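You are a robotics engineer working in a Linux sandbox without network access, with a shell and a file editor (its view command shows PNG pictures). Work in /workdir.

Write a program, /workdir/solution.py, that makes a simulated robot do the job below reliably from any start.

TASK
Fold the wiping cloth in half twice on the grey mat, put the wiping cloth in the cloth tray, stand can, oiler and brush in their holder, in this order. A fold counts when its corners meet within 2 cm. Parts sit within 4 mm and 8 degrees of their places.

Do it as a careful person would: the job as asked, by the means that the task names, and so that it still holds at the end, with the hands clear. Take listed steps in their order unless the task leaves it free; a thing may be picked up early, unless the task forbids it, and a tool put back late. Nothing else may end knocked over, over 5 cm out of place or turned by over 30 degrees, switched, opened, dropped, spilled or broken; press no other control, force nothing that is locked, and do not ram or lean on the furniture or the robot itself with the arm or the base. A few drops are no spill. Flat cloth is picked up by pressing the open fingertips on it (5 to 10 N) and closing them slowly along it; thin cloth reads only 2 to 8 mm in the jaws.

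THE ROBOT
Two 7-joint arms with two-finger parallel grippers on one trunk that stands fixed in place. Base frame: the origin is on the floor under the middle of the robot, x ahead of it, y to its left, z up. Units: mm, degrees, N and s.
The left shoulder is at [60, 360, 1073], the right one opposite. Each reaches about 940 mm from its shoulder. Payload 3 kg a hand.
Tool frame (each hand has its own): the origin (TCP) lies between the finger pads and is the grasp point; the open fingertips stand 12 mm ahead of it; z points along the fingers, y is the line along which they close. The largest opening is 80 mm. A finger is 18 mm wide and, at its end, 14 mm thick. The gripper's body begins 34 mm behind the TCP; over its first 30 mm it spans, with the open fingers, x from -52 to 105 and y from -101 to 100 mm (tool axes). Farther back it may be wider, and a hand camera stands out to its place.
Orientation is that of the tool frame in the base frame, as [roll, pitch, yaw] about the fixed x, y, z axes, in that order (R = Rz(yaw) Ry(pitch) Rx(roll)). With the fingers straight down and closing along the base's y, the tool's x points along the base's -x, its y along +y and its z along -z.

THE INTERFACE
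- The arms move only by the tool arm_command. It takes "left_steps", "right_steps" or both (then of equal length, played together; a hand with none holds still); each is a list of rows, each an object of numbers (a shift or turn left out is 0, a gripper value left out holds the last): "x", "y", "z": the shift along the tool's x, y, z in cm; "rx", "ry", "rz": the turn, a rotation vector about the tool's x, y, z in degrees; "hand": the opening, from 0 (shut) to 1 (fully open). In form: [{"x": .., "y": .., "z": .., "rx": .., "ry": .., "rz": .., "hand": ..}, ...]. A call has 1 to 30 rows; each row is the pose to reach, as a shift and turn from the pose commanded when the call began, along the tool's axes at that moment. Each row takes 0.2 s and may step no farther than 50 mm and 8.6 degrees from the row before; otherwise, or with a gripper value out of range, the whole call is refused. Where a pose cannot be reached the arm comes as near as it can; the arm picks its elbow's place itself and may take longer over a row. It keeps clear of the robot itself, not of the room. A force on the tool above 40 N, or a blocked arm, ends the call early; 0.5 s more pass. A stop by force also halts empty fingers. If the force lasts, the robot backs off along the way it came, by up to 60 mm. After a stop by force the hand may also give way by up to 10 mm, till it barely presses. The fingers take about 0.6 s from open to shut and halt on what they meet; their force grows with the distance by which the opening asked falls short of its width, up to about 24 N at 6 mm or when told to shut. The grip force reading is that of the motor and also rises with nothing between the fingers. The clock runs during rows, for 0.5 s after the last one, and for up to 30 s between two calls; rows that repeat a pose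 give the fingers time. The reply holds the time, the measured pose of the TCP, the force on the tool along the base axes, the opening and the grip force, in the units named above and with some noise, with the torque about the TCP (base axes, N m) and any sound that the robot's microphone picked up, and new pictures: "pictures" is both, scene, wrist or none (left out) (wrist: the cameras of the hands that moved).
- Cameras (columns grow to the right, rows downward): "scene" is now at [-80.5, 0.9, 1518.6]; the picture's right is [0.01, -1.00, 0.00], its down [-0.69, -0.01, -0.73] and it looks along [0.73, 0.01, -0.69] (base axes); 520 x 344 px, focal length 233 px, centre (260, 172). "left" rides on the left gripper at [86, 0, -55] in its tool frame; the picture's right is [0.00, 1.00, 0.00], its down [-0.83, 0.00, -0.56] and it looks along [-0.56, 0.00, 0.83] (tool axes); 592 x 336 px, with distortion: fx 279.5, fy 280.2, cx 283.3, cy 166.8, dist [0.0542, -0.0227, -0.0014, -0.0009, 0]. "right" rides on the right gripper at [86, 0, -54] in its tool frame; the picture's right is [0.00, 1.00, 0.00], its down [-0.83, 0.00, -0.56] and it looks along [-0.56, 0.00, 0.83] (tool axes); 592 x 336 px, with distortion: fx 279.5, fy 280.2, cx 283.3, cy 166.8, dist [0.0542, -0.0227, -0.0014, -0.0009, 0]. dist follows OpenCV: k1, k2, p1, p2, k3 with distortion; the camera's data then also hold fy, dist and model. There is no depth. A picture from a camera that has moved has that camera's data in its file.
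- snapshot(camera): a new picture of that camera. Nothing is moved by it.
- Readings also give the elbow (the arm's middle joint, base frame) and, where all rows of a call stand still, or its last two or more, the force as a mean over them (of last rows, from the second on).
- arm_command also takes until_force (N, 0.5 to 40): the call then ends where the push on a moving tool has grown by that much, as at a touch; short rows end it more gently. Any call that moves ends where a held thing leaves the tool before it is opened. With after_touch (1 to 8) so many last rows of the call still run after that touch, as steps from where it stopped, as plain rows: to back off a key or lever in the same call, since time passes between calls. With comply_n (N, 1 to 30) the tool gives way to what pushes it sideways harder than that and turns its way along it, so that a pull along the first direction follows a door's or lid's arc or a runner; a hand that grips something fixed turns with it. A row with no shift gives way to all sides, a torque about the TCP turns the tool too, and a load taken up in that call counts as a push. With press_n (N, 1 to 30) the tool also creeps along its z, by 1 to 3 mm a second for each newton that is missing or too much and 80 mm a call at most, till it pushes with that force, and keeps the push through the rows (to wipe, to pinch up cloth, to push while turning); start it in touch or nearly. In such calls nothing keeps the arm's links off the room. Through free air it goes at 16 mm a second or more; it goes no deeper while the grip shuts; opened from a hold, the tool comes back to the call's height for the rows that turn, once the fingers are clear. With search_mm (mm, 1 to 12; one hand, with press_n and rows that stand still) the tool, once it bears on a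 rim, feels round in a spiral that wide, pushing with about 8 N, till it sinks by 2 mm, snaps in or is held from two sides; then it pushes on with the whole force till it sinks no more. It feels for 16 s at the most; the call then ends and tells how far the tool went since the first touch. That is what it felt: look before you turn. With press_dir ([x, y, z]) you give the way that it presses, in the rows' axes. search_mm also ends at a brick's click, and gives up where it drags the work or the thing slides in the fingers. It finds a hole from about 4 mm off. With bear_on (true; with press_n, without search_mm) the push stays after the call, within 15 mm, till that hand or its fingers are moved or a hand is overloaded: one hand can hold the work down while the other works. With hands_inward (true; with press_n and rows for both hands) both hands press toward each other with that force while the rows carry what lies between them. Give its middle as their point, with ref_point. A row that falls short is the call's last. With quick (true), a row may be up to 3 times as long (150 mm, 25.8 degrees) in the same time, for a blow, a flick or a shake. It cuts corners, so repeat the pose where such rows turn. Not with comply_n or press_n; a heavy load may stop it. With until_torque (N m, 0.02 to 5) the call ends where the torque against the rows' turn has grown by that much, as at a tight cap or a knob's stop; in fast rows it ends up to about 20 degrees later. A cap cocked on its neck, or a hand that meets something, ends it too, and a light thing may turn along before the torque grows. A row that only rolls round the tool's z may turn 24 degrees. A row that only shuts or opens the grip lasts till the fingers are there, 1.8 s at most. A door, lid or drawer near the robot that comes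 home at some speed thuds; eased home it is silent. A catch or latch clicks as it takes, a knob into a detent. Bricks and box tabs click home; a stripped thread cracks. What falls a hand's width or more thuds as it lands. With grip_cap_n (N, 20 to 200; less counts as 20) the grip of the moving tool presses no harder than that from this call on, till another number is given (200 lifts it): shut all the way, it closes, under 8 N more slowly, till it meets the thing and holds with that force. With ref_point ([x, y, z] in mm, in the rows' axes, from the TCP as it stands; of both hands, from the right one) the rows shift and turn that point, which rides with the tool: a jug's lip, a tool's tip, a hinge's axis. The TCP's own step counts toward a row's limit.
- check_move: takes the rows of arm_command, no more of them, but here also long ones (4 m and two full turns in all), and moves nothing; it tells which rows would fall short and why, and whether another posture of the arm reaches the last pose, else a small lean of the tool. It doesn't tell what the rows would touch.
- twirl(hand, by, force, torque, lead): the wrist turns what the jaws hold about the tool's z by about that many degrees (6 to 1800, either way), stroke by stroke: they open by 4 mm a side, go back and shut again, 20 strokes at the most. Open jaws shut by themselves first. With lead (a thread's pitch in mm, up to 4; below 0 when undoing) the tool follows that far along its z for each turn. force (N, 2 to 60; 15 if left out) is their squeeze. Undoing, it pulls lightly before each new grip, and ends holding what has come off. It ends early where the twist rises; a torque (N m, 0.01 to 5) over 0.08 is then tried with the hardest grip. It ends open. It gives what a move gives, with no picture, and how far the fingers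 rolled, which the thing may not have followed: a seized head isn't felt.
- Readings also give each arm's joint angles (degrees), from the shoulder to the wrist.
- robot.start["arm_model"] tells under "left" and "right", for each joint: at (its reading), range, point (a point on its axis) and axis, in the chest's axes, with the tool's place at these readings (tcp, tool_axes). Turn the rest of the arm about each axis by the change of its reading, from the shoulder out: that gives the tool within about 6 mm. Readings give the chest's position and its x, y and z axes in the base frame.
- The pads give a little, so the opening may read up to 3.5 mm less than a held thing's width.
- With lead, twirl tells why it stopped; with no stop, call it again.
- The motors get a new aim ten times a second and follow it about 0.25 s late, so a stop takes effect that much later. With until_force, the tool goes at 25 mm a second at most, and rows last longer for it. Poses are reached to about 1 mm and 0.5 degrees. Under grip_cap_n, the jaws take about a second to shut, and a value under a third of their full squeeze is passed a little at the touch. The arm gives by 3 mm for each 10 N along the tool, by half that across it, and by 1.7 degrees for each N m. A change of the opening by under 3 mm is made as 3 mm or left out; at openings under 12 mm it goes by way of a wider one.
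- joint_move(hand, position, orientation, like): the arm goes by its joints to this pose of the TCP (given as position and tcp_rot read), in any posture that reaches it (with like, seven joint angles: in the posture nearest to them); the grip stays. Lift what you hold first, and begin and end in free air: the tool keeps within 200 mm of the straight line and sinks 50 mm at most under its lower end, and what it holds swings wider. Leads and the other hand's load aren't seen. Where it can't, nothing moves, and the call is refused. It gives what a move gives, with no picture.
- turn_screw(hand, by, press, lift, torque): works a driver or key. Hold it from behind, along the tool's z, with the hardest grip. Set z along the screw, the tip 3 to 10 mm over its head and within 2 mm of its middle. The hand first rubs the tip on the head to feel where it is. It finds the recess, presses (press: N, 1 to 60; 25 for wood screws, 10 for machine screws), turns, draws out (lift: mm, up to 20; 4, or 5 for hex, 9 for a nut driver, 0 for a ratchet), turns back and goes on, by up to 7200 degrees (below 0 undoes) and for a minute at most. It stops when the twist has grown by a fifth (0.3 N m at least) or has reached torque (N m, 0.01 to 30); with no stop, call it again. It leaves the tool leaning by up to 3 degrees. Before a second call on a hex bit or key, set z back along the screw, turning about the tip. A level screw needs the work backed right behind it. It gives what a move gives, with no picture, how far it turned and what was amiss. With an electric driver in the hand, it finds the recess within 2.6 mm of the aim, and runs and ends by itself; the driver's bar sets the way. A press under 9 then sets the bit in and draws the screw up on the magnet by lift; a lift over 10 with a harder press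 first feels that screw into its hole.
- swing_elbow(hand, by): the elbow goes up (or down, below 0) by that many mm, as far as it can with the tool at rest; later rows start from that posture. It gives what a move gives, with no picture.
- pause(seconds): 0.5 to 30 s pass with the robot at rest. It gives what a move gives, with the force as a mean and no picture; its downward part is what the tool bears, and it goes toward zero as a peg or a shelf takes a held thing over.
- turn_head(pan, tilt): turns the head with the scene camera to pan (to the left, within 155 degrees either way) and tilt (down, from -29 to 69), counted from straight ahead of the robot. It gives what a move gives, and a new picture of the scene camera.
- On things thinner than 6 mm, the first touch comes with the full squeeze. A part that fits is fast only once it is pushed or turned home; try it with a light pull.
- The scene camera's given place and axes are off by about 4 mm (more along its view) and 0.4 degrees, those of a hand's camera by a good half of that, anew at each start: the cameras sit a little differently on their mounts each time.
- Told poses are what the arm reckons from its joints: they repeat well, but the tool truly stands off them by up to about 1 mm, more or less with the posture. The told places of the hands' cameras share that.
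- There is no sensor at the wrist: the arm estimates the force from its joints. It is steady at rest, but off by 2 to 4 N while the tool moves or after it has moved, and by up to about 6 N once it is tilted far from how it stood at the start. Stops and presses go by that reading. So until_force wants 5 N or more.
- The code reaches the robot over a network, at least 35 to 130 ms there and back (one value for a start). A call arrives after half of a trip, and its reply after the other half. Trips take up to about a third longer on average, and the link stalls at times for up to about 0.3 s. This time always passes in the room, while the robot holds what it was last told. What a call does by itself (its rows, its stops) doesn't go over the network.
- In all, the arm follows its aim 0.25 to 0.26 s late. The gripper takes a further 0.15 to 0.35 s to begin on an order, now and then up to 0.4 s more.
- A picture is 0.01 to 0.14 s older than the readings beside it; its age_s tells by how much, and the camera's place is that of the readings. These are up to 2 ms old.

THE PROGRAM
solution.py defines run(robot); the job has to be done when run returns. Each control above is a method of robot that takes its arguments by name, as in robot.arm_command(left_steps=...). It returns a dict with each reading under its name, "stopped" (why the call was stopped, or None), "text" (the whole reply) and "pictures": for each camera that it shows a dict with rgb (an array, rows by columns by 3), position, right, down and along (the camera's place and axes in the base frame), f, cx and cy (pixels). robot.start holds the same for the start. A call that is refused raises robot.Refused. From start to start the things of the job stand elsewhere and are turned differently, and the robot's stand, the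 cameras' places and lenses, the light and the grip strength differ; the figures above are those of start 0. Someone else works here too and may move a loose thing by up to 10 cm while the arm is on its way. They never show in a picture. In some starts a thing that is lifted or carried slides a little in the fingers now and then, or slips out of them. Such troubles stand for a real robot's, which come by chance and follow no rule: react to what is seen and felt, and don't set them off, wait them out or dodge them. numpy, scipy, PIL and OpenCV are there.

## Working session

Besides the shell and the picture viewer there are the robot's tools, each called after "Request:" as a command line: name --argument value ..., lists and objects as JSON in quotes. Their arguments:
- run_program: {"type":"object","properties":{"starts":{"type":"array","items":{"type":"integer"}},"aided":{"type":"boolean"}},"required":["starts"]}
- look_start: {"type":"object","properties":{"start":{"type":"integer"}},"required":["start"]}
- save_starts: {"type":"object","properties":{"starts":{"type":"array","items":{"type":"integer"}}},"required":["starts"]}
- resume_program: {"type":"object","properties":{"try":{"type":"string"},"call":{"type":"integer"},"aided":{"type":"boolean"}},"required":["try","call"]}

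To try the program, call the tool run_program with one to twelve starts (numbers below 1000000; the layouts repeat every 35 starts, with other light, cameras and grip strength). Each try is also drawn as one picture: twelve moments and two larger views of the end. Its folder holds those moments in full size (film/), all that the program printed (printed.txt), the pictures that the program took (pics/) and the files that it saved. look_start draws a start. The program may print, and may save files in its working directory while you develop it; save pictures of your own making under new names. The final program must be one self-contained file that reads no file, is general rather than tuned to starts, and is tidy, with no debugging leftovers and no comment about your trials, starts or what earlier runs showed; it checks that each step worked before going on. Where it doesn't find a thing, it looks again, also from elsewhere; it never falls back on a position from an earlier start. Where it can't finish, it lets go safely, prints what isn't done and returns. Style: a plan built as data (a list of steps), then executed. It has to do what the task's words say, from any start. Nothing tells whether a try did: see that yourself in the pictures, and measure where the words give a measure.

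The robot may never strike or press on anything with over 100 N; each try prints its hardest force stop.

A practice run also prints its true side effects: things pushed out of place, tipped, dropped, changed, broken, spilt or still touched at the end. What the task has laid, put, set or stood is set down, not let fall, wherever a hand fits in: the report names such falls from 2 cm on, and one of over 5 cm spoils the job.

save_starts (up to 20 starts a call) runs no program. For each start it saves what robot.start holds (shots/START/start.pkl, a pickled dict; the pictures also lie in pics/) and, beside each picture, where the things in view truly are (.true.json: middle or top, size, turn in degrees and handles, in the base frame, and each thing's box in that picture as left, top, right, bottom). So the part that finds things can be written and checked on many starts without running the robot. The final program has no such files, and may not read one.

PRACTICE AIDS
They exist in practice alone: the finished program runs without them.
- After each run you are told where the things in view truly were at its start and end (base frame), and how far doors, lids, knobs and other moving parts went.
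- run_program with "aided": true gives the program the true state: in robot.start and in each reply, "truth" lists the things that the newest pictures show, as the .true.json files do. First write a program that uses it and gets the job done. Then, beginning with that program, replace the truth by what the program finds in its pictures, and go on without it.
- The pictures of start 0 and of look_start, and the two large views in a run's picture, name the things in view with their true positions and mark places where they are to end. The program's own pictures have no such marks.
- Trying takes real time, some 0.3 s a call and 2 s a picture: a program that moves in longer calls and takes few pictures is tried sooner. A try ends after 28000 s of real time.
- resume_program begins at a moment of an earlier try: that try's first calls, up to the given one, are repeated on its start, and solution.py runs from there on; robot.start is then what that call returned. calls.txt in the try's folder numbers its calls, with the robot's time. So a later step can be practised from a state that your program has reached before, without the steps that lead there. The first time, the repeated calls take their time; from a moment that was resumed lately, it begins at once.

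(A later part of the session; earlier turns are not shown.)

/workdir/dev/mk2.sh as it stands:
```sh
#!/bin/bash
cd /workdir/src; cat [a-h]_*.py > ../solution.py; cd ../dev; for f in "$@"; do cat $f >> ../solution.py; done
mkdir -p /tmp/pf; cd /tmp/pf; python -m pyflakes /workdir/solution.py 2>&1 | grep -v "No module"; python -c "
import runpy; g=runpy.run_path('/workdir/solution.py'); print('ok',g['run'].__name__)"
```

```bash
cd /workdir; cat src/g_stand.py src/h_plan.py
```

```text
# ---------------------------------------------------------------- steps: the tools

def obstacles(job, tool):
    others = [t.surface(*place) for t, place in job.places.items() if t is not tool]
    return np.vstack([job.tray.rim(job.z + TRAY_HEIGHT + 2), job.holder.block(job.z + HOLDER_HEIGHT), *others])


def upright(axis):
    return axis[2] > np.cos(np.radians(6))


def in_its_hole(job, tool, foot, axis):
    return axis[2] > np.cos(np.radians(8)) and norm(foot - job.holes[tool] + HOLE_DEPTH * UP) < 8


def glance(job, tool, pan):
    """Where on the bench the head's camera sees most of the tool's colour."""
    job.park("right")
    view = job.scene(pan, 48)
    spots = at_height(floor_grid(job.holder.spot(120, 0), 330, 5).reshape(-1, 2), job.z + 35)
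    return spots[np.nan_to_num(view.sample(cv2.blur(view.mask(tool.colour), (3, 3)), spots)).argmax()]


def find_tools(job, wanted):
    """Looks over the loose tools from three sides until each of the wanted ones is seen."""
    missing = list(wanted)
    for attempt in range(6):
        known = attempt == 0 and all(t in job.places for t in missing)
        spots = [job.places[t][0] if known else glance(job, t, -20 + 15 * (attempt % 2)) for t in missing[:1]]
        spots += [job.places[t][0] for t in missing[1:] if t in job.places]
        target = at_height(np.mean(spots, axis=0), job.z + 45)
        turn, lean = ((0, 12), (25, 0), (-25, 20))[attempt % 3]
        views = [job.look("right", target, yaw + turn, lean, 360) for yaw in (70, 0, -65)]
        region = np.vstack([at_height(floor_grid(target, 260, 6).reshape(-1, 2), job.z + h) for h in range(8, 130, 7)])
        for tool in list(missing):
            place = search_tool(tool, views, region)
            if place is None:
                continue
            if upright(place[1]) and max(job.holder.margin(place[0]), job.tray.margin(place[0])) < 0:
                place = fit_tool(tool, views, at_height(place[0], job.z), UP, (20, 20, 0.1, 0.01), (4, 2))[:2]
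                job.homes.append(place[0])
            job.places[tool] = place
            missing.remove(tool)
        if not missing:
            return
    if wanted[0] in missing:
        raise Failed(f"cannot find the {wanted[0].name}")


def still_there(job, tool):
    """Checks the tool's place in a new picture from where the hand is, and refines it."""
    view = job.picture("right")
    foot, axis = job.places[tool]
    new_foot, new_axis, share = fit_tool(tool, [view], foot, axis, (5, 5, 0.05, 0.01), (6, 3, 1.5))
    if share < 0.45 or norm(new_foot - foot) > 5:
        return False
    job.places[tool] = new_foot, new_axis
    return True


def wide_opening(tool):
    return 2 * tool.radius(tool.grip - 3) + 20


def low_opening(tool, height):
    return 2 * tool.radius(np.arange(height - 12, height + 13)).max() + 12


def choose_grip(job, tool):
    """The reachable grip on a standing tool that leaves the most room round the hand."""
    point = job.places[tool][0] + tool.grip * UP
    points = obstacles(job, tool)
    grips = [pose(point, point[2], yaw, lean) for yaw in range(-90, 181, 15) for lean in (10, 20, 30)]
    grips = [p for p in grips if job.arms.reaches("right", p) and job.arms.reaches("right", raised(p, 140))]
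    best = max(grips, default=None,
               key=lambda p: min(room(p, wide_opening(tool), points), 18) - abs(p[3] - 30) / 40 - abs(p[4] - 20) / 4)
    if best is None or room(best, wide_opening(tool), points) < 2:
        raise Failed(f"no room to grip the {tool.name}")
    return best


def close_on(job, tool, height):
    arms = job.arms
    width, wide = 2 * tool.radius(height - 3), arms.opening("right")
    arms.jaws(["right"], [*np.arange(wide - 4, width - 6, -4), 0, 0, 0])
    if not width - 6 < arms.opening("right") < wide - 4:
        arms.jaws(["right"], [wide] * 3)
        return False
    arms.tool_width = arms.opening("right")
    return True


def release(job, tool):
    arms = job.arms
    arms.tool_width = None
    held = arms.opening("right")
    arms.jaws(["right"], [held + 3.5, held + 3.5, held + 7, held + 11, held + 15, held + 15])
    arms.lift(["right"], tool.length - tool.grip + 40, step=12)


def pick_up(job, tool):
    """Grips the standing tool. False where it has moved meanwhile or the jaws miss it."""
    arms, grip = job.arms, choose_grip(job, tool)

    def over_it(height):
        return pose(job.places[tool][0], grip[2] + height, *grip[3:])

    job.travel({"right": over_it(tool.length - tool.grip + 25)}, wide_opening(tool), rest=2)
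    if not still_there(job, tool) or arms.move({"right": over_it(3)}, step=10, until_force=8):
        return False
    arms.move({"right": over_it(0)}, rest=2)
    if not still_there(job, tool):
        return False
    arms.move({"right": over_it(0)})
    return close_on(job, tool, tool.grip)


class Hold:
    """How a standing tool sits in the right hand."""

    def __init__(self, job, tool):
        self.job, self.tool = job, tool
        self.set(*job.places[tool])

    def set(self, foot, axis):
        hand = self.job.arms.where("right")
        self.foot, self.axis = (foot - hand[:3]) @ tool_axes(hand) * (1, 0, 1), axis @ tool_axes(hand)

    def check(self):
        """Takes in what a new picture shows of a slide or a turn in the fingers."""
        hand = self.job.arms.where("right")
        foot, axis = hand[:3] + tool_axes(hand) @ self.foot, tool_axes(hand) @ self.axis
        view = self.job.picture("right")
        fits = [fit_tool(self.tool, [view], foot - slide * axis, axis, (1, 1, 10, 3), (8, 4, 1.5)) for slide in (0, 10)]
        foot, axis, share = max(fits, key=lambda fit: fit[2])
        if share > 0.5:
            self.set(foot, axis)

    def pose(self, foot, yaw):
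        """The hand's pose that has the tool upright with its foot at that point."""
        p = pose((0, 0), 0, yaw, np.degrees(np.arctan2(-self.axis[0], -self.axis[2])))
        return shifted(p, foot - tool_axes(p) @ self.foot)


def choose_route(job, hold, start, yaw):
    """A way for the tool's foot, as (point, yaw) pairs: as low over the bare bench as there is room for,
    up at the holder's free end, and along the holder to over the hole."""
    tool, hole = hold.tool, job.holes[hold.tool]
    points = obstacles(job, tool)
    end_yaw = max(range(-60, 151, 15), key=lambda a: -abs(a - yaw) / 30 + min(
        room(hold.pose(hole - HOLE_DEPTH * UP, a), wide_opening(tool), points), 14))

    def clearance(foot, a):
        beside = points[points[:, 2] > foot[2] - 4]
        return min(room(hold.pose(foot, a), wide_opening(tool) - 18, points),
                   norm(beside[:, :2] - foot[:2]).min(initial=99) - tool.radius(0))

    def rate(route):
        """Its least clearance, and its merit."""
        knots = in_steps([np.array([[*foot, a, 0, 0]]) for foot, a in route], 12, 12)
        least = min(clearance(knot[0, :3], knot[0, 3]) for knot in knots)
        over_tray = sum(job.tray.margin(knot[0]) > -tool.radius(0) for knot in knots)
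        return least, 10 * min(least, 14) - len(knots) - 2 * over_tray

    def routes(z):
        for side, turn, aside in itertools.product((0, -30, 30), (0, -50, 50), (0, -20, 20, -45, 45)):
            gate = job.holder.spot(side, -job.holder.size[1] / 2 - tool.radius(0) - 22)
            out = aside * towards(heading(gate - start[:2]) + 90)
            vias = [(at_height(start[:2] + share * (gate - start[:2]) + out, z), yaw + turn) for share in (0.2, 0.7)]
            if all(job.arms.reaches("right", hold.pose(*knot)) for knot in vias):
                yield [(at_height(start, z), yaw), *vias, (at_height(gate, z), (yaw + turn + end_yaw) / 2),
                       *[(at_height(point, max(z, hole[2] + 10)), end_yaw) for point in (gate, hole)]]

    for height in (10, 25, 48, 140):
        rated = [(rate(route), route) for route in routes(max(job.z + height, start[2] + 10))]
        (least, _), route = max(rated, key=lambda r: r[0][1], default=((0, 0), None))
        if least > 6:
            return route
    raise Failed(f"no free way for the {tool.name}")


def insert(job, hold, yaw):
    """Lowers the held tool into its hole until it stands on the bottom. Where its foot meets the rim, it is
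    lifted and tried a little aside: mostly along the jaws, since these centre it across."""
    arms, hole = job.arms, job.holes[hold.tool]
    shifts = sorted(((1.5 * (i + j / 2), 1.3 * j) for i in range(-4, 5) for j in range(-2, 3)),
                    key=lambda shift: np.hypot(shift[0], 1.7 * shift[1]))
    arms.move({"right": hold.pose(hole + 7 * UP, yaw)}, step=15, rest=2)
    hold.check()
    for along, across in shifts[:25]:
        mouth = hold.pose(hole + at_height(along * towards(yaw) + across * towards(yaw + 90), 0), yaw)
        arms.move({"right": raised(mouth, 4)}, rest=1)
        if not arms.move({"right": raised(mouth, -6)}, step=2, until_force=5):
            arms.move({"right": raised(mouth, -HOLE_DEPTH - 8)}, step=3, until_force=6)
        if 3 < mouth[2] - arms.where("right")[2] < HOLE_DEPTH - 3:
            down = [float(c) for c in -UP @ tool_axes(mouth)]
            arms.jaws(["right"], [None] * 3, press_n=8, press_dir=down, search_mm=2)
        if mouth[2] - arms.where("right")[2] > HOLE_DEPTH - 12:
            return
        arms.move({"right": pose(arms.aim["right"], mouth[2] + 5, *mouth[3:])}, step=10, rest=1)
        hold.check()
    raise Failed(f"the {hold.tool.name} does not go into its hole")


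def carry_to_hole(job, tool):
    arms, hold = job.arms, Hold(job, tool)
    route = choose_route(job, hold, job.places[tool][0], arms.where("right")[3])
    arms.move({"right": [hold.pose(*knot) for knot in route[:-1]]}, step=11, turn=6, rest=2)
    hold.check()
    arms.move({"right": [hold.pose(*knot) for knot in route[-2:]]}, step=13)
    insert(job, hold, route[-1][1])
    release(job, tool)
    job.places[tool] = job.holes[tool] - HOLE_DEPTH * UP, UP


@dataclass
class LowGrip:
    """A grip across a tool that has fallen over."""
    pose: np.ndarray
    height: float    # on the tool
    standing: float  # the hand's lean that has the tool upright ...
    lying: float     # ... and the one that has it level

    def can_stand(self):
        return -72 <= self.standing <= 52 and lowest(pose((0, 0), self.height, 0, self.standing), HAND_BOXES) > 8


def choose_low_grip(job, tool, foot, axis):
    """The best grip on a fallen tool, if the hand has room for any."""
    points, own, choices = obstacles(job, tool), tool.surface(foot, axis), []
    tilt, floor = np.degrees(np.arccos(axis[2])), max(job.z, own[:, 2].min())
    for half_turns, lean, height in itertools.product((-1, 0, 1, 2), range(-60, 61, 10), np.arange(tool.grip, 10, -12)):
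        point, opening, sign = foot + height * axis, low_opening(tool, height), (-1) ** half_turns
        p = pose(point, point[2], heading(axis) + 180 * half_turns, lean)
        p = raised(p, max(0, floor + 2 - lowest(p, finger_boxes(opening))))
        if (job.arms.reaches("right", p) and job.arms.reaches("right", raised(p, 240))
                and lowest(p, HAND_BOXES) > floor + 4 and room(p, None, own) > 2):
            grip = LowGrip(p, height, lean + sign * tilt, lean + sign * (tilt - 90))
            free = min(room(raised(p, up), opening, points) for up in (0, 30, 60))
            if grip.can_stand():
                choices.append((free, 20 - abs(grip.standing) / 30 + height / 20, grip))
            elif abs(grip.lying) < 45:
                choices.append((free, -abs(grip.lying) / 30 - abs(height - tool.length / 2) / 20, grip))
    choices = [(min(free, 8) + merit, grip) for free, merit, grip in choices if free > 2]
    return max(choices, key=lambda choice: choice[0])[1] if choices else None


def draw_out(job, tool):
    """Presses the shut fingertips on a tool that lies hemmed in, and draws it along its length
    until the jaws fit round it."""
    arms, (foot, axis) = job.arms, job.places[tool]
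    points = obstacles(job, tool)
    for distance, sign in itertools.product(range(20, 221, 20), (1, -1)):
        way = sign * at_height(unit(axis[:2]), 0)
        shift, middle = (distance + 15) * way, foot + tool.length / 2 * axis
        swept = Patch((middle + shift / 2)[:2], heading(way), (tool.length + distance + 15, 2 * tool.radius(0)))
        on_bench = job.front.local(middle + shift)[0] > 30 and norm(middle + shift - job.homes).min() < 130
        if on_bench and swept.margin(points).max() < 6 and choose_low_grip(job, tool, foot + distance * way, axis):
            touches = [pose(point, point[2] + tool.radius(0) + TIP, heading(way) + turn)
                       for point in (foot + 20 * axis, foot + 50 * axis) for turn in range(-270, 271, 90)]
            for path in (np.linspace(p, shifted(p, shift), 8) for p in touches):
                if all(arms.reaches("right", p) and room(p, 1, points) > 2 for p in path):
                    job.travel({"right": raised(path[0], 12)}, 0)
                    press(job, ["right"], 4)
                    arms.move({"right": shifted(arms.aim["right"], shift)}, step=8, press_n=4)
                    arms.lift(["right"], 40)
                    job.places[tool] = foot + shift, axis
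                    return
    raise Failed(f"cannot get at the {tool.name} where it lies")


def stand_up(job, tool):
    """Picks a fallen tool up and stands it on a free place where a tool stood before. Where the only grip
    does not allow that, it is first laid on the mat, which has room for a better one."""
    arms, grip = job.arms, choose_low_grip(job, tool, *job.places[tool])
    if grip is None:
        return draw_out(job, tool)
    job.travel({"right": raised(grip.pose, 45)}, low_opening(tool, grip.height))
    arms.move({"right": grip.pose}, step=4, until_force=8)
    if not close_on(job, tool, grip.height):
        return
    start = arms.where("right")
    foot_in_hand = (job.places[tool][0] - start[:3]) @ tool_axes(start)
    on_mat = at_height(job.mat.spot(-50, 130 - job.mat.size[1] / 2), job.z + tool.radius(0))
    spots, lean = (job.homes, grip.standing) if grip.can_stand() else ([on_mat], grip.lying)
    points, choices = obstacles(job, tool), []
    for spot, yaw in itertools.product(spots, range(-90, 201, 15)):
        p = pose((0, 0), 0, yaw, lean)
        p = shifted(p, spot - tool_axes(p) @ foot_in_hand)
        if arms.reaches("right", p) and arms.reaches("right", pose(p, job.z + HIGH + 25, *p[3:])):
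            free = min(room(p, wide_opening(tool), points), norm(points[:, :2] - spot[:2]).min() - 25, 15)
            choices.append((free - abs(yaw - start[3]) / 40 - norm(spot - start[:3]) / 100, p))
    if not choices:
        raise Failed(f"no place to set the {tool.name} down")
    goal = max(choices, key=lambda choice: choice[0])[1]
    arms.move({"right": [*(pose(p, job.z + HIGH + 25, *p[3:]) for p in (start, goal)), raised(goal, 12)]}, step=20, turn=5)
    arms.lift(["right"], -22, step=2, until_force=5)
    job.places[tool] = goal[:3] + tool_axes(goal) @ foot_in_hand, UP
    release(job, tool)


def after_slip(job, tool):
    """Sets down what may still hang in the fingers, and takes the hand up and off it."""
    arms = job.arms
    arms.tool_width = None
    if arms.holds("right"):
        job.set_down(["right"])
    arms.jaws(["right"], [wide_opening(tool)] * 2)
    arms.lift(["right"], 60, step=12)
    job.places[tool] = at_height(arms.where("right"), job.z), UP


def not_in_holder(job, tools):
    """Those of the tools that new pictures do not show standing in their holes."""
    middle = at_height(job.holder.centre, job.z + 70)
    views = [job.look("right", middle, job.holder.angle + yaw, 20, 280) for yaw in (25, -25)]
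    missing = []
    for tool in tools:
        *place, share = fit_tool(tool.sunk(HOLE_DEPTH), views, job.holes[tool] - HOLE_DEPTH * UP, UP, (5, 5, 10, 5))
        if share < 0.55 or not in_its_hole(job, tool, *place):
            missing.append(tool)
    return missing


def stand_in_holder(job, tool):
    for _ in range(8):
        find_tools(job, TOOLS[TOOLS.index(tool):])
        if in_its_hole(job, tool, *job.places[tool]):
            return
        try:
            if not upright(job.places[tool][1]):
                stand_up(job, tool)
            elif pick_up(job, tool):
                carry_to_hole(job, tool)
        except Slipped:
            after_slip(job, tool)
        if job.holder.margin(job.places[tool][0]) > 0 and not not_in_holder(job, [tool]):
            job.places[tool] = job.holes[tool] - HOLE_DEPTH * UP, UP
            return
    raise Failed(f"the {tool.name} keeps getting away")

# ---------------------------------------------------------------- the plan

def check_all(job):
    """A last look at the cloth and the tools."""
    check_tray(job)
    for tool in not_in_holder(job, TOOLS):
        stand_in_holder(job, tool)


def withdraw(job):
    """Sets down whatever the hands still hold and takes them away."""
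    job.arms.tool_width = None
    holding = [h for h in HANDS if job.arms.holds(h)]
    if holding:
        job.set_down(holding)
    job.park(*HANDS)


PLAN = [
    ("survey the bench", survey_bench),
    ("measure the mat", measure_mat),
    ("measure the holder", measure_holder),
    ("feel the bench's front edge", feel_front_edge),
    ("square the cloth to the mat", slide_cloth, -97, [(163, 175, 0)]),
    ("fold the cloth in half", fold_by_middle, 176, 175),
    ("turn the cloth for the second fold", slide_cloth, 0, [(151, 175, 15), (162, 165, 75), (162, 135, 90), (129, LANE, 90)]),
    ("fold the cloth in half again", fold_by_end),
    ("put the cloth in the tray", put_in_tray),
    *[(f"stand the {tool.name} in the holder", stand_in_holder, tool) for tool in TOOLS],
    ("check the result", check_all),
]


def run(robot):
    job = Job(robot)
    for number, (name, step, *details) in enumerate(PLAN):
        try:
            step(job, *details)
        except (Failed, robot.Refused, ValueError) as trouble:
            print(f"Could not {name}: {trouble}.")
            print("Not done: " + "; ".join(rest[0] for rest in PLAN[number:]) + ".")
            break
    else:
        print("The cloth is folded and in its tray; can, oiler and brush stand in the holder.")
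    try:
        withdraw(job)
    except (Failed, robot.Refused) as trouble:
        print(f"Could not take the hands away: {trouble}.")
```

```bash
cd /workdir; cat dev/dbg.py dev/e30.py dev/e31.py dev/e33.py dev/summ.py; ls runs | tail -30
```

```text
import builtins, pickle, traceback
np.set_printoptions(precision=1, suppress=True, linewidth=200)
_logf=open('log.txt','w')
def log(*a): builtins.print(*a,file=_logf,flush=True)
def say(*a): builtins.print(*a); log(*a)
class Spy:
    def __init__(s,r): s.r=r; s.start=r.start; s.Refused=r.Refused; s.n=0; s.log=[(0,dict(r.start))]; s.things={}; s.take(r.start)
    def take(s,r):
        for t in r.get('truth') or []:
            if 'centre' in t: s.things[t['name']]=t
    def __getattr__(s,name):
        def call(**kw):
            r=getattr(s.r,name)(**kw); s.n+=1; s.take(r)
            if r.get('pictures'): s.log.append((s.n,dict(r)))
            st=traceback.extract_stack()[:-1]; tag='>'.join(f.name for f in st[-4:] if f.name not in('command','move','run','<module>'))
            hs=[h for h in HANDS if h+'_steps' in kw]
            def ps(h):
                R=Rotation.from_euler('xyz',r[h+'_tcp_rot'],degrees=True).as_matrix(); return np.r_[r[h+'_position'],Rotation.from_matrix(R@FINGERS_DOWN).as_euler('ZYX',degrees=True)*[1,-1,1]]
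            log(f"[{s.n}] {tag} t={r.get('t')}",kw.get('camera',''),*[f"| {h[0]} {ps(h)} F{r[h+'_ft_force']} o={r[h+'_opening']} g={r[h+'_grasp_force']}" for h in hs],r.get('stopped') or '')
            extra=[l for l in r['text'].split('\n') if not l.startswith(('left joints','right joints','stopped in','t:','left_','right_','chest','head','pictures'))]
            if extra: log('     ',extra)
            return r
        return call
    def save(s): pickle.dump(s.log,open('log.pkl','wb'))
NAMES={'can':'cleaner can','oiler':'oiler','brush':'dusting brush'}
def true_place(robot,t):
    T=robot.things[NAMES[t.name]]; return vec(*T['centre'])-t.length/2*UP,T['tilt']
def spy_on(job):
    G=globals(); robot=job.robot
    def wrap(name,after):
        f=G[name]
        def g(*a,**k):
            r=f(*a,**k); after(r,*a); return r
        G[name]=g
    def err(t):
        f,a=job.places[t]; tf,tt=true_place(robot,t); return f"{t.name} at {tf} tilt {tt} err {f-tf} {np.degrees(np.arccos(min(1,a[2]))):.1f}"
    wrap('find_tools',lambda r,j,w:[log('FIND',err(t)) for t in w if t in job.places])
    wrap('still_there',lambda r,j,t:(log if r else say)('STILL',r,err(t)))
    wrap('choose_grip',lambda r,j,t:log('GRIP',r,room(r,wide_opening(t),obstacles(job,t))))
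    wrap('choose_route',lambda r,*a:log('ROUTE',*[np.r_[p,y] for p,y in r]))
    wrap('fit_outline',lambda r,*a:log('   fit',np.round(r[0],2).tolist(),round(r[1],2)) if len(r[0])>6 else log('   share',round(r[1],2)))
    c=Hold.check
    def check(s):
        f0=s.foot.copy(); c(s); h=job.arms.where('right'); tf,tt=true_place(robot,s.tool)
        log('HOLD',s.tool.name,'change',s.foot-f0,'err',h[:3]+tool_axes(h)@s.foot-tf,'true tilt',tt,'est',round(np.degrees(np.arccos(min(1,(tool_axes(h)@s.axis)[2]))),1))
    Hold.check=check

def true_corners(robot): return np.array(robot.things['wiping cloth']['own_corners'],float)
def spread3(c): return round(max(norm(p-q) for p in c for q in c))
def cloth_spy(job):
    G=globals(); robot=job.robot
    def wrap(name,after):
        f=G[name]
        def g(*a,**k):
            r=f(*a,**k); after(r,*a); return r
        G[name]=g
    def tc(): return true_corners(robot).ravel().astype(int) if robot.things else ''
    wrap('find_cloth',lambda r,*a:log('CLOTH',r.corners.ravel(),r.size,round(r.angle,1),'TRUE',tc()))
    def corners(r,views,c,z):
        if len(views)==2 or job.arms.aim['right'][5]<-30: log('HOVER',r[0].ravel(),round(r[1],2),'moved',(r[0]-c).ravel(),'TRUE',tc())
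    wrap('fit_corners',corners)
    for n in ('pinch_middle','shut_on_overhang'): wrap(n,lambda r,*a,n=n:(log if r else say)(n,r,[(job.arms.opening(h),job.arms.grip_force(h)) for h in HANDS]))
    wrap('overhang',lambda r,j,l:log('OVER',round(r,1),round(l,1),tc()))
    wrap('measure_tray',lambda r,j:log('TRAY',j.tray))
UPTO=99
def setup(job): pass
def run(robot):
    robot=Spy(robot); job=Job(robot); out=[]
    if robot.things: spy_on(job)
    cloth_spy(job); setup(job)
    try:
        for name,step,*details in PLAN[:UPTO]:
            log('STEP',name); step(job,*details)
            if robot.things and step in (fold_by_middle,fold_by_end,put_in_tray) and name[:2]!='sq':
                c=true_corners(robot); s=spread3(c)
                out+=[name[:4],s if s<200 else round(max(norm(c[0]-c[3]),norm(c[1]-c[2])))]
        withdraw(job)
    except Exception as e: log(traceback.format_exc()); say('ERROR',name,repr(e)[:150])
    say(*out,job.front.centre if job.front else ''); robot.save()

PLAN=PLAN[:3]+[("tray",measure_tray)]+PLAN[-4:]
def check_tray(job): pass
_nih=not_in_holder
def not_in_holder(job,tools):
    r=_nih(job,tools); (say if r else log)('NOTIN',[t.name for t in r]); return r
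_st=search_tool
def search_tool(tool,views,region):
    r=_st(tool,views,region)
    if r is None: say('MISS',tool.name)
    else: log('LIKE',tool.name,tool.likeness(views,r[0][None],r[1][None]).round(2).tolist())
    return r

_nih=not_in_holder
def not_in_holder(job,tools):
    r=_nih(job,tools); (say if r else log)('NOTIN',[t.name for t in r]); return r
_st=search_tool
def search_tool(tool,views,region):
    r=_st(tool,views,region)
    if r is None: say('MISS',tool.name)
    else: log('LIKE',tool.name,tool.likeness(views,r[0][None],r[1][None]).round(2).tolist())
    return r

def run(robot):
    robot=Spy(robot); job=Job(robot); job.z=740.; spy_on(job)
    job.mat=Patch(vec(760,200),0,MAT_SIZE); job.tray=Patch(vec(818,-135.),0,TRAY_SIZE); job.holder=Patch(vec(641.8,-134.6),0,HOLDER_SIZE)
    job.front=Patch(vec(550,-15.),0,(0,0)); job.homes=[vec(586,-308,740),vec(734,-287,740),vec(706,-337,740)]
    job.arms.lift(['right'],100); v=vec(*[642.37, -134.3, 776.05, -0.0, 1.36, 1.8, 2.84, -0.06, 0.05, 0.0]); job.holder=Patch(v[:2],v[3],HOLDER_SIZE); job.mounts['right'][:]=v[-6:]; job.holes={t:at_height(job.holder.spot(0,t.seat),v[2]) for t in TOOLS}
    job.places={CAN:(job.holes[CAN]-30*UP,UP),BRUSH:(vec(706,-337,740),UP),OILER:(vec(650,-250,740),UP)}
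    try: stand_in_holder(job,OILER); withdraw(job)
    except Exception as e: log(traceback.format_exc()); say('ERROR',repr(e)[:150])
    robot.save()
import sys,glob,re
for d in sorted(glob.glob(f'/workdir/runs/{sys.argv[1]}_start*'),key=lambda d:int(d.split('start')[1])):
    p=open(d+'/printed.txt').read().strip().replace('\n',' | ')
    try: t=open(d+'/log.txt').read()
    except OSError: t=''
    print(d.split('/')[-1],p[:300],'| slips',len(re.findall(r'stand_\w+>\S* t=.*left the tool',t)),'standup',len(set(re.findall(r'stand_up>close_on.* t=(\S+)',t))),'routes',[round(float(re.findall(r'[-\d.]+',l)[2])-740) for l in re.findall(r'ROUTE (.*)',t)])
    ins=re.split(r'STEP stand the ',t)[1:]
    if ins: print('      probes',[len(re.findall(r'insert>check>check>picture',s)) for s in ins],'press',[len(re.findall(r'insert>jaws',s)) for s in ins],'hold err',[re.sub(r'\s+',' ',m[-1]) for s in ins for m in [re.findall(r'HOLD.*err \[([^\]]*)\]',s)] if m])
042_start58
042_start59
042_start60
042_start61
042_start62
042_start63
043_start53
043_start55
043_start61
043_start63
044_start63
044_start64
044_start65
044_start66
044_start67
044_start68
044_start69
044_start70
044_start71
044_start72
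044_start73
044_start74
045_start40
045_start43
045_start67
045_start68
045_start73
045_start74
046_start74
047_start74
```

```bash
cd /workdir; ls runs/047_start74 runs/046_start74; cat runs/047_start74/printed.txt; tail -40 runs/047_start74/log.txt | cut -c1-260; sed -n 60,85p runs/045_start74/calls.txt | cut -c1-200
```

```text
runs/046_start74:
calls.txt
film
film.png
log.txt
pics
printed.txt
solution.py

runs/047_start74:
calls.txt
film
film.png
log.pkl
log.txt
pics
printed.txt
solution.py
ERROR Failed('cannot get at the oiler where it lies')
[1] lift t=167.4  | r [ 642.6 -250.7  969.8   59.7   19.9   -0.1] F[-0.8, 1.0, 1.3] o=0.0 g=30.4 
[2] look>travel t=169.7  | r [ 637.7 -405.1 1038.3   70.1   12.1    0. ] F[-1.0, -0.8, 1.2] o=0.0 g=30.7 
[3] g>find_tools>look>picture t=None right 
      ['taken']
[4] look>travel t=173.1  | r [ 559.1 -293.6 1038.3    0.2   12.1   -0. ] F[-0.4, 0.4, 1.6] o=0.0 g=30.6 
[5] g>find_tools>look>picture t=None right 
      ['taken']
[6] look>travel t=176.3  | r [ 627.9 -185.8 1038.3  -65.1   11.8   -0. ] F[-0.3, -0.7, 0.4] o=0.0 g=31.0 
[7] g>find_tools>look>picture t=None right 
      ['taken']
   share 0.39
   share 0.99
   share 0.99
LIKE oiler [0.9399999976158142]
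   share 0.96
   share 0.29
   share 0.96
LIKE brush [0.8999999761581421]
   share 0.95
FIND oiler at [ 664. -308.  702.] tilt 90 err [-8.7 51.1 52.3] 90.7
FIND brush at [ 706. -337.  740.] tilt 0 err [0.8 0.6 0. ] 0.0
Traceback (most recent call last):
  File "solution.py", line 1444, in run
    try: stand_in_holder(job,OILER); withdraw(job)
         ~~~~~~~~~~~~~~~^^^^^^^^^^^
  File "solution.py", line 1289, in stand_in_holder
    stand_up(job, tool)
    ~~~~~~~~^^^^^^^^^^^
  File "solution.py", line 1234, in stand_up
    return draw_out(job, tool)
  File "solution.py", line 1227, in draw_out
    raise Failed(f"cannot get at the {tool.name} where it lies")
<run_path>.Failed: cannot get at the oiler where it lies

ERROR Failed('cannot get at the oiler where it lies')
60 133.3 s arm_command
61 133.4 s snapshot
62 136.8 s arm_command
63 136.8 s snapshot
64 140.0 s arm_command
65 140.0 s snapshot
66 149.5 s arm_command
67 149.6 s snapshot
68 152.0 s arm_command
69 153.2 s arm_command
70 153.2 s snapshot
71 154.1 s arm_command
72 157.6 s arm_command
73 161.9 s arm_command
74 165.2 s arm_command
75 168.0 s arm_command
76 168.0 s snapshot
77 171.4 s arm_command
78 171.4 s snapshot
79 174.6 s arm_command
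80 174.7 s snapshot
81 185.3 s arm_command
82 189.0 s arm_command
83 190.5 s arm_command
84 192.7 s arm_command
85 194.4 s arm_command
```

```bash
cd /workdir; diff runs/047_start74/solution.py solution.py | head -80; cd dev; ./mk2.sh dbg.py e31.py e33.py; diff ../runs/047_start74/solution.py ../solution.py | wc -l
```

```text
1187a1188,1199
> @dataclass
> class LowGrip:
>     """A grip across a tool that has fallen over."""
>     pose: np.ndarray
>     height: float    # on the tool
>     standing: float  # the hand's lean that has the tool upright ...
>     lying: float     # ... and the one that has it level
> 
>     def can_stand(self):
>         return -72 <= self.standing <= 52 and lowest(pose((0, 0), self.height, 0, self.standing), HAND_BOXES) > 8
> 
> 
1189,1190c1201
<     """A grip across a tool that has fallen over, the lean at which the hand then holds it upright,
<     and the height on the tool. None where the hand has no room."""
---
>     """The best grip on a fallen tool, if the hand has room for any."""
1193,1195c1204,1205
<     for half_turns, lean, back in itertools.product((-1, 0, 1, 2), range(-60, 61, 10), (0, 15, 30, 45)):
<         height, standing = tool.grip - back, lean + (-tilt if half_turns % 2 else tilt)
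<         point, opening = foot + height * axis, low_opening(tool, height)
---
>     for half_turns, lean, height in itertools.product((-1, 0, 1, 2), range(-60, 61, 10), np.arange(tool.grip, 10, -12)):
>         point, opening, sign = foot + height * axis, low_opening(tool, height), (-1) ** half_turns
1198,1200c1208,1210
<         if (-75 <= standing <= 52 and lowest(p, HAND_BOXES) > floor + 4 and room(p, None, own) > 2
<                 and lowest(pose((0, 0), height, 0, standing), HAND_BOXES) > 8
<                 and job.arms.reaches("right", p) and job.arms.reaches("right", raised(p, 150))):
---
>         if (job.arms.reaches("right", p) and job.arms.reaches("right", raised(p, 240))
>                 and lowest(p, HAND_BOXES) > floor + 4 and room(p, None, own) > 2):
>             grip = LowGrip(p, height, lean + sign * tilt, lean + sign * (tilt - 90))
1202,1204c1212,1217
<             if free > 2:
<                 choices.append((min(free, 8) - abs(standing) / 30 - back / 20, p, standing, height))
<     return max(choices, key=lambda choice: choice[0])[1:] if choices else None
---
>             if grip.can_stand():
>                 choices.append((free, 20 - abs(grip.standing) / 30 + height / 20, grip))
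>             elif abs(grip.lying) < 45:
>                 choices.append((free, -abs(grip.lying) / 30 - abs(height - tool.length / 2) / 20, grip))
>     choices = [(min(free, 8) + merit, grip) for free, merit, grip in choices if free > 2]
>     return max(choices, key=lambda choice: choice[0])[1] if choices else None
1208,1209c1221,1222
<     """Presses the shut fingertips on a tool that lies hemmed in and draws it along its length
<     toward the open bench, until the jaws fit round it."""
---
>     """Presses the shut fingertips on a tool that lies hemmed in, and draws it along its length
>     until the jaws fit round it."""
1211,1214c1224,1230
<     points, way = obstacles(job, tool), at_height(unit(axis[:2]), 0)
<     way *= np.sign(way @ (np.mean(job.homes, axis=0) - foot - tool.length / 2 * axis))
<     for distance in range(40, 241, 20):
<         if choose_low_grip(job, tool, foot + (distance - 20) * way, axis):
---
>     points = obstacles(job, tool)
>     for distance, sign in itertools.product(range(20, 221, 20), (1, -1)):
>         way = sign * at_height(unit(axis[:2]), 0)
>         shift, middle = (distance + 15) * way, foot + tool.length / 2 * axis
>         swept = Patch((middle + shift / 2)[:2], heading(way), (tool.length + distance + 15, 2 * tool.radius(0)))
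>         on_bench = job.front.local(middle + shift)[0] > 30 and norm(middle + shift - job.homes).min() < 130
>         if on_bench and swept.margin(points).max() < 6 and choose_low_grip(job, tool, foot + distance * way, axis):
1216,1226c1232,1240
<                        for point in (foot + 20 * axis, foot + 45 * axis) for turn in range(-270, 271, 90)]
<             paths = [np.linspace(p, shifted(p, distance * way), 8) for p in touches]
<             paths = [path for path in paths if all(arms.reaches("right", p) for p in path)]
<             path = max(paths, key=lambda path: min(room(p, 1, points) for p in path), default=None)
<             if path is not None and min(room(p, 1, points) for p in path) > 2:
<                 job.travel({"right": raised(path[0], 12)}, 0)
<                 press(job, ["right"], 4)
<                 arms.move({"right": shifted(arms.aim["right"], distance * way)}, step=8, press_n=4)
<                 arms.lift(["right"], 40)
<                 job.places[tool] = foot + distance * way, axis
<                 return
---
>                        for point in (foot + 20 * axis, foot + 50 * axis) for turn in range(-270, 271, 90)]
>             for path in (np.linspace(p, shifted(p, shift), 8) for p in touches):
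>                 if all(arms.reaches("right", p) and room(p, 1, points) > 2 for p in path):
>                     job.travel({"right": raised(path[0], 12)}, 0)
ok run
140
```

View /workdir/runs/047_start74/film.png

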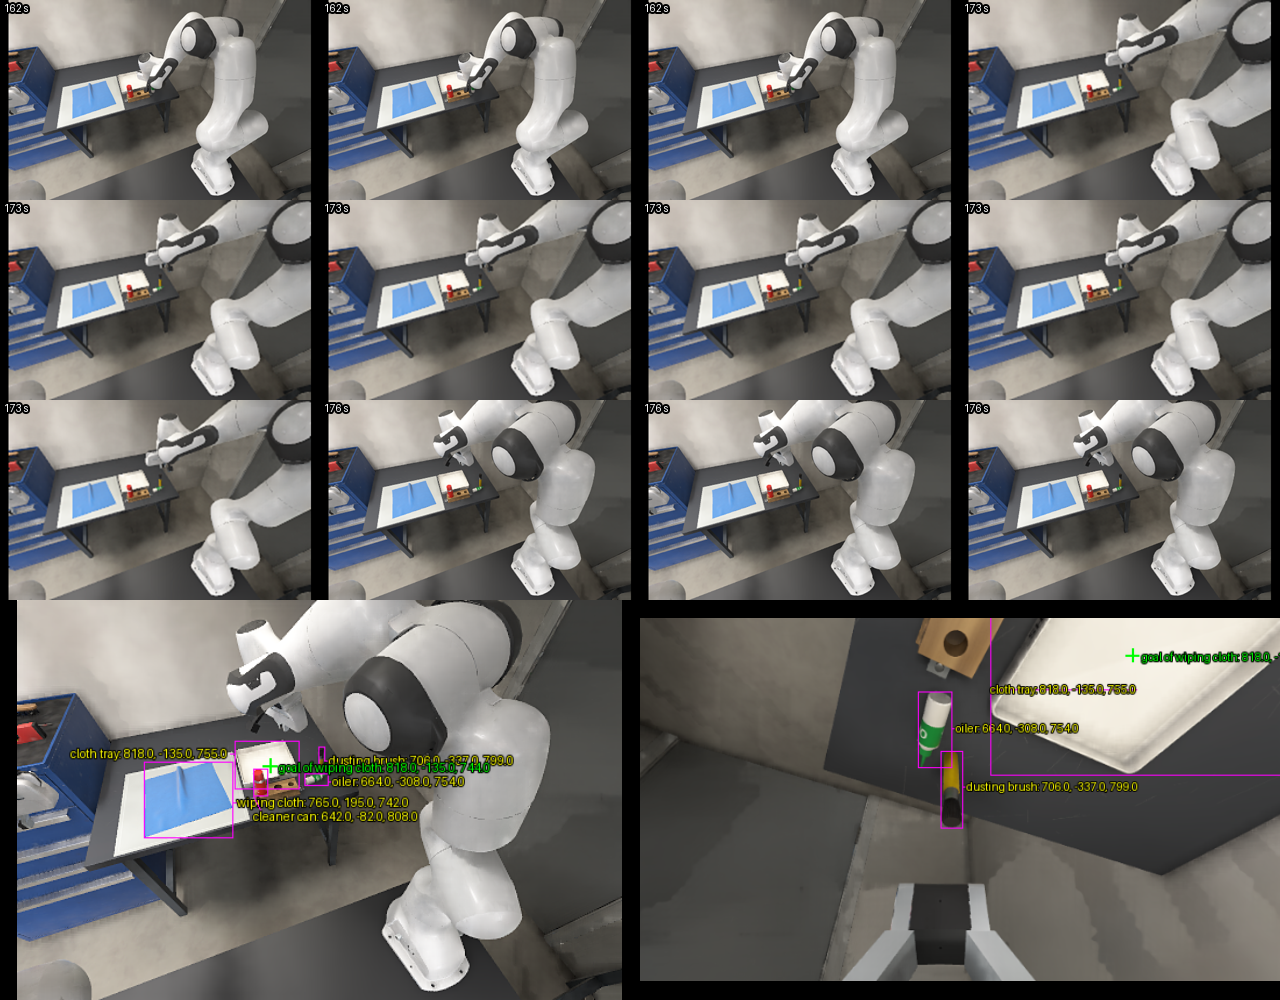

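Request:
resume_program --try "045_start74" --call 74 --aided true

```text
start 74: the program ran to its end; ended at 210 s after 20 calls; force stops 0; side effects: ck oiler is still touched; picture: runs/048_start74/film.png
truly, at the start (base frame, mm): wiping cloth middle [765.0, 195.0, 742.0], its own corners [[604.0, 327.0, 741.0], [633.0, 33.0, 741.0], [926.0, 79.0, 741.0], [899.0, 343.0, 741.0]], 95% lying open; grey mat top [760.0, 200.0, 740.0], turned -90.0 degrees; cloth tray top [818.0, -135.0, 744.0], turned -90.0 degrees; cleaner can middle [586.0, -308.0, 802.0], turned -89.0 degrees; oiler middle [734.0, -287.0, 792.0], turned -116.0 degrees; dusting brush middle [706.0, -337.0, 799.0], turned -56.0 degrees
truly, at the end (base frame, mm): wiping cloth middle [765.0, 195.0, 742.0], its own corners [[604.0, 327.0, 741.0], [633.0, 33.0, 741.0], [926.0, 79.0, 741.0], [899.0, 343.0, 741.0]], 95% lying open; grey mat top [760.0, 200.0, 740.0], turned -90.0 degrees; cloth tray top [818.0, -135.0, 744.0], turned -90.0 degrees; cleaner can middle [642.0, -82.0, 808.0], turned -89.0 degrees; oiler middle [316.0, -481.0, 977.0], turned -56.0 degrees; dusting brush middle [706.0, -337.0, 799.0], turned -56.0 degrees
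MISS oiler
MISS oiler
ERROR Failed("a pose is out of the arm's reach")
```

```bash
cd /workdir; cat runs/048_start74/log.txt | cut -c1-260
```

```text
[1] lift t=167.6  | r [ 643.2 -250.3  969.2   60.    19.8    0. ] F[-0.4, 0.3, -0.8] o=4.2 g=42.9 
[2] look>travel t=169.9  | r [ 637.8 -404.5 1039.3   70.2   12.    -0.2] F[-1.8, 0.4, 1.5] o=4.2 g=42.9 
[3] g>find_tools>look>picture t=None right 
      ['taken']
[4] look>travel t=173.4  | r [ 559.8 -292.8 1038.3   -0.    11.9   -0. ] F[-0.1, -1.0, 1.6] o=4.2 g=42.6 
[5] g>find_tools>look>picture t=None right 
      ['taken']
[6] look>travel t=176.6  | r [ 627.5 -185.1 1037.6  -64.8   12.1   -0.1] F[-1.0, -0.6, 0.9] o=4.2 g=43.2 
[7] g>find_tools>look>picture t=None right 
      ['taken']
   share 0.17
   share 0.18
   share 0.16
MISS oiler
   share 0.54
   share 0.27
   share 0.55
LIKE brush [0.38999998569488525]
   share 0.55
[8] find_tools>glance>park>swing t=186.8  
[9] g>find_tools>glance>scene t=188.0  
[10] look>travel t=192.0  | r [ 437.6 -527.4 1057.6   95.2   -0.1    0.1] F[-0.7, -0.3, 0.4] o=4.0 g=42.9 
[11] g>find_tools>look>picture t=None right 
      ['taken']
[12] look>travel t=195.4  | r [ 374.7 -491.3 1057.7   25.2   -0.1    0.1] F[-0.4, 1.0, 0.0] o=4.0 g=43.1 
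[13] g>find_tools>look>picture t=None right 
      ['taken']
[14] look>travel t=198.6  | r [ 384.1 -423.1 1057.6  -39.9   -0.    -0. ] F[-1.2, -0.8, 0.5] o=4.0 g=42.8 
[15] g>find_tools>look>picture t=None right 
      ['taken']
   share 0.07
   share 0.2
   share 0.16
MISS oiler
[16] find_tools>glance>park>swing t=203.1  
[17] g>find_tools>glance>scene t=204.3  
[18] look>travel t=207.5  | r [ 324.5 -572.  1018.7   45.    20.1    0.2] F[0.3, 1.2, 0.8] o=4.0 g=42.8 
[19] g>find_tools>look>picture t=None right 
      ['taken']
[20] look>travel t=210.0  | r [ 308.9 -481.3 1020.     8.    19.8   -0.2] F[-1.8, -0.1, 0.3] o=4.2 g=42.7 
      ['right hand out of reach, approached as far as the arm can: row 7 (row 7: joint 2, 4 at its end (1 is at the shoulder); short by 13.0 mm and 5.0 degrees)']
Traceback (most recent call last):
  File "solution.py", line 1459, in run
    try: stand_in_holder(job,OILER); withdraw(job)
         ~~~~~~~~~~~~~~~^^^^^^^^^^^
  File "solution.py", line 1299, in stand_in_holder
    find_tools(job, TOOLS[TOOLS.index(tool):])
    ~~~~~~~~~~^^^^^^^^^^^^^^^^^^^^^^^^^^^^^^^^
  File "solution.py", line 1395, in g
    r=f(*a,**k); after(r,*a); return r
  File "solution.py", line 1005, in find_tools
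    views = [job.look("right", target, yaw + turn, lean, 360) for yaw in (70, 0, -65)]
             ~~~~~~~~^^^^^^^^^^^^^^^^^^^^^^^^^^^^^^^^^^^^^^^^
  File "solution.py", line 591, in look
    self.travel({hand: goal}, rest=2)
    ~~~~~~~~~~~^^^^^^^^^^^^^^^^^^^^^^
  File "solution.py", line 565, in travel
    self.arms.move(paths, opening, rest=rest)
    ~~~~~~~~~~~~~~^^^^^^^^^^^^^^^^^^^^^^^^^^^
  File "solution.py", line 158, in move
    done, stop = self.command(dict(zip(hands, np.stack(goals[:size], axis=1))), [opening] * size, **options)
                 ~~~~~~~~~~~~^^^^^^^^^^^^^^^^^^^^^^^^^^^^^^^^^^^^^^^^^^^^^^^^^^^^^^^^^^^^^^^^^^^^^^^^^^^^^^^
  File "solution.py", line 146, in command
    raise Failed("a pose is out of the arm's reach")
<run_path>.Failed: a pose is out of the arm's reach

ERROR Failed("a pose is out of the arm's reach")
```

View /workdir/runs/048_start74/film.png

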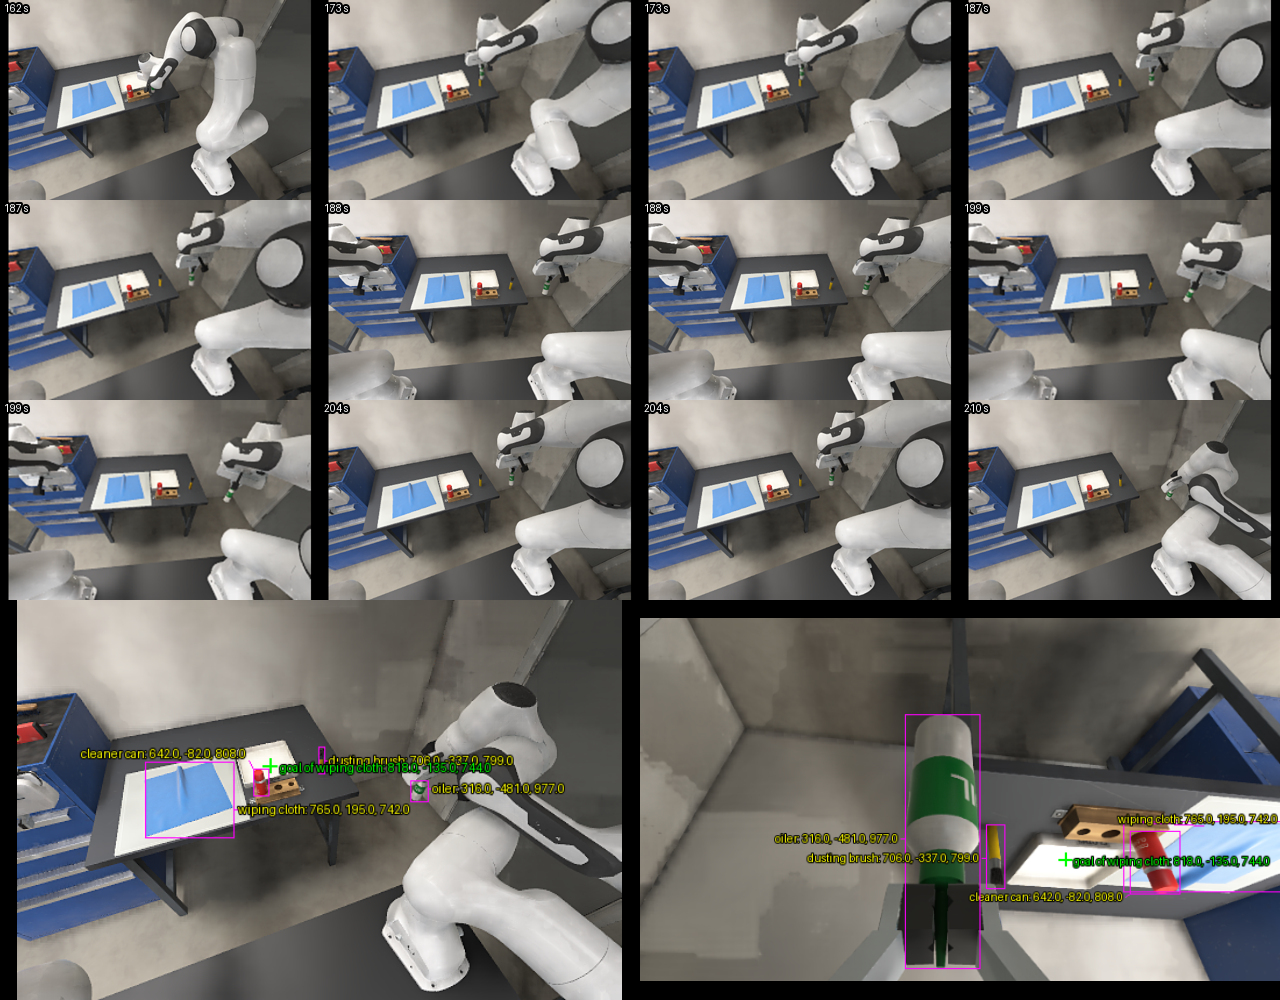

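```bash
cd /workdir; grep -n "left the tool" runs/0[34]*/log.txt | grep -v "cloth\|fold\|tray\|let_go\|pinch\|overhang" | cut -c1-250 | head -20; echo; grep -n -A8 "^\[72\]" runs/045_start74/log.txt | cut -c1-250; grep -n "Slipped" -B3 -A3 dev/src_bak_040/*.py | head -70
```

```text
runs/040_start35/log.txt:253:[143] stand_in_holder>carry_to_hole t=334.0  | r [ 816.9 -314.9  965.3   44.9    9.8   -0.3] F[1.7, -1.5, -1.0] o=4.4 g=0.0 stopped in row 13 (right hand): the held thing left the tool; the commanded pose is now the measu
runs/040_start43/log.txt:216:[128] stand_in_holder>carry_to_hole t=315.7  | r [ 641.9 -256.6  895.7   30.2   19.5   -0. ] F[-0.2, 0.3, -0.9] o=0.0 g=22.0 stopped in row 9 (right hand): the held thing left the tool; the commanded pose is now the measu
runs/040_start44/log.txt:298:[165] stand_in_holder>carry_to_hole t=376.0  | r [ 725.3 -258.9  876.9   31.2   20.1   -0.2] F[0.9, 1.0, -1.7] o=0.0 g=30.3 stopped in row 10 (right hand): the held thing left the tool; the commanded pose is now the measu
runs/041_start35/log.txt:153:[69] stand_in_holder>carry_to_hole t=150.7  | r [ 851.3 -320.4  872.7   45.4   10.1    0. ] F[1.5, -1.4, -0.9] o=0.0 g=32.0 stopped in row 6 (right hand): the held thing left the tool; the commanded pose is now the measur
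runs/045_start43/log.txt:101:[48] stand_in_holder>carry_to_hole t=114.7  | r [ 641.2 -215.6  895.9   29.9   20.6   -0. ] F[-0.3, 0.4, -1.2] o=19.0 g=0.2 stopped in row 5 (right hand): the held thing left the tool; the commanded pose is now the measur
runs/045_start74/log.txt:158:[73] stand_in_holder>carry_to_hole t=161.9  | r [ 655.6 -255.5  834.8  -40.6   20.1    0.3] F[-0.7, 1.3, 2.2] o=4.2 g=43.0 stopped in row 15 (right hand): the held thing left the tool; the commanded pose is now the measur
runs/045_start74/log.txt:159:[74] stand_in_holder>carry_to_hole t=165.2  | r [ 643.3 -249.7  859.1   39.6   20.2   -0.2] F[-1.6, 0.3, 0.0] o=0.0 g=30.5 stopped in row 15 (right hand): the held thing left the tool; the commanded pose is now the measur

156:[72] pick_up>close_on>jaws t=157.6  | r [ 733.6 -286.2  823.9  -74.8   20.    -0. ] F[-0.8, 0.4, 1.9] o=14.9 g=38.5 
157-ROUTE [ 733.8 -286.4  750.8  -74.8] [ 715.5 -279.2  750.8  -74.8] [ 669.8 -261.1  750.8  -74.8] [ 642.4 -250.3  750.8   -7.4] [ 642.4 -250.3  786.1   60. ] [ 642.4 -142.8  786.1   60. ]
158-[73] stand_in_holder>carry_to_hole t=161.9  | r [ 655.6 -255.5  834.8  -40.6   20.1    0.3] F[-0.7, 1.3, 2.2] o=4.2 g=43.0 stopped in row 15 (right hand): the held thing left the tool; the commanded pose is now the measured one
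159-[74] stand_in_holder>carry_to_hole t=165.2  | r [ 643.3 -249.7  859.1   39.6   20.2   -0.2] F[-1.6, 0.3, 0.0] o=0.0 g=30.5 stopped in row 15 (right hand): the held thing left the tool; the commanded pose is now the measured one
160-[75] look>travel t=168.0  | r [ 634.4 -404.7 1039.5   70.1   12.1   -0.1] F[-1.3, 1.2, 0.3] o=0.0 g=30.5 
161-[76] g>find_tools>look>picture t=None right 
162-      ['taken']
163-[77] look>travel t=171.4  | r [ 556.7 -293.9 1039.     0.1   12.2    0.1] F[-0.4, 0.1, 0.9] o=0.0 g=30.6 
164-[78] g>find_tools>look>picture t=None right 
dev/src_bak_040/a_base.py-25-    """A step did not work."""
dev/src_bak_040/a_base.py-26-
dev/src_bak_040/a_base.py-27-
dev/src_bak_040/a_base.py:28:class Slipped(Failed):
dev/src_bak_040/a_base.py-29-    """A carried tool left the fingers."""
dev/src_bak_040/a_base.py-30-
dev/src_bak_040/a_base.py-31-
--
dev/src_bak_040/b_arms.py-63-            miss = self.where(hand) - self.aim[hand]
dev/src_bak_040/b_arms.py-64-            self.aim[hand] += miss * (1 if stop or short or options or norm(miss[:3]) > 2 else 0.3)
dev/src_bak_040/b_arms.py-65-        if self.carrying and self.opening(self.carrying) < 3:
dev/src_bak_040/b_arms.py:66:            raise Slipped("it slipped out of the fingers")
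dev/src_bak_040/b_arms.py-67-        if short:
dev/src_bak_040/b_arms.py-68-            raise Failed("a pose is out of the arm's reach")
dev/src_bak_040/b_arms.py-69-        return done, stop
--
dev/src_bak_040/g_stand.py-253-                stand_up(job, tool)
dev/src_bak_040/g_stand.py-254-            elif pick_up(job, tool):
dev/src_bak_040/g_stand.py-255-                return carry_to_hole(job, tool)
dev/src_bak_040/g_stand.py:256:        except Slipped:
dev/src_bak_040/g_stand.py-257-            job.arms.carrying = None
dev/src_bak_040/g_stand.py-258-            job.places[tool] = at_height(job.arms.where("right"), job.z), UP
dev/src_bak_040/g_stand.py-259-    raise Failed(f"the {tool.name} keeps getting away")
```

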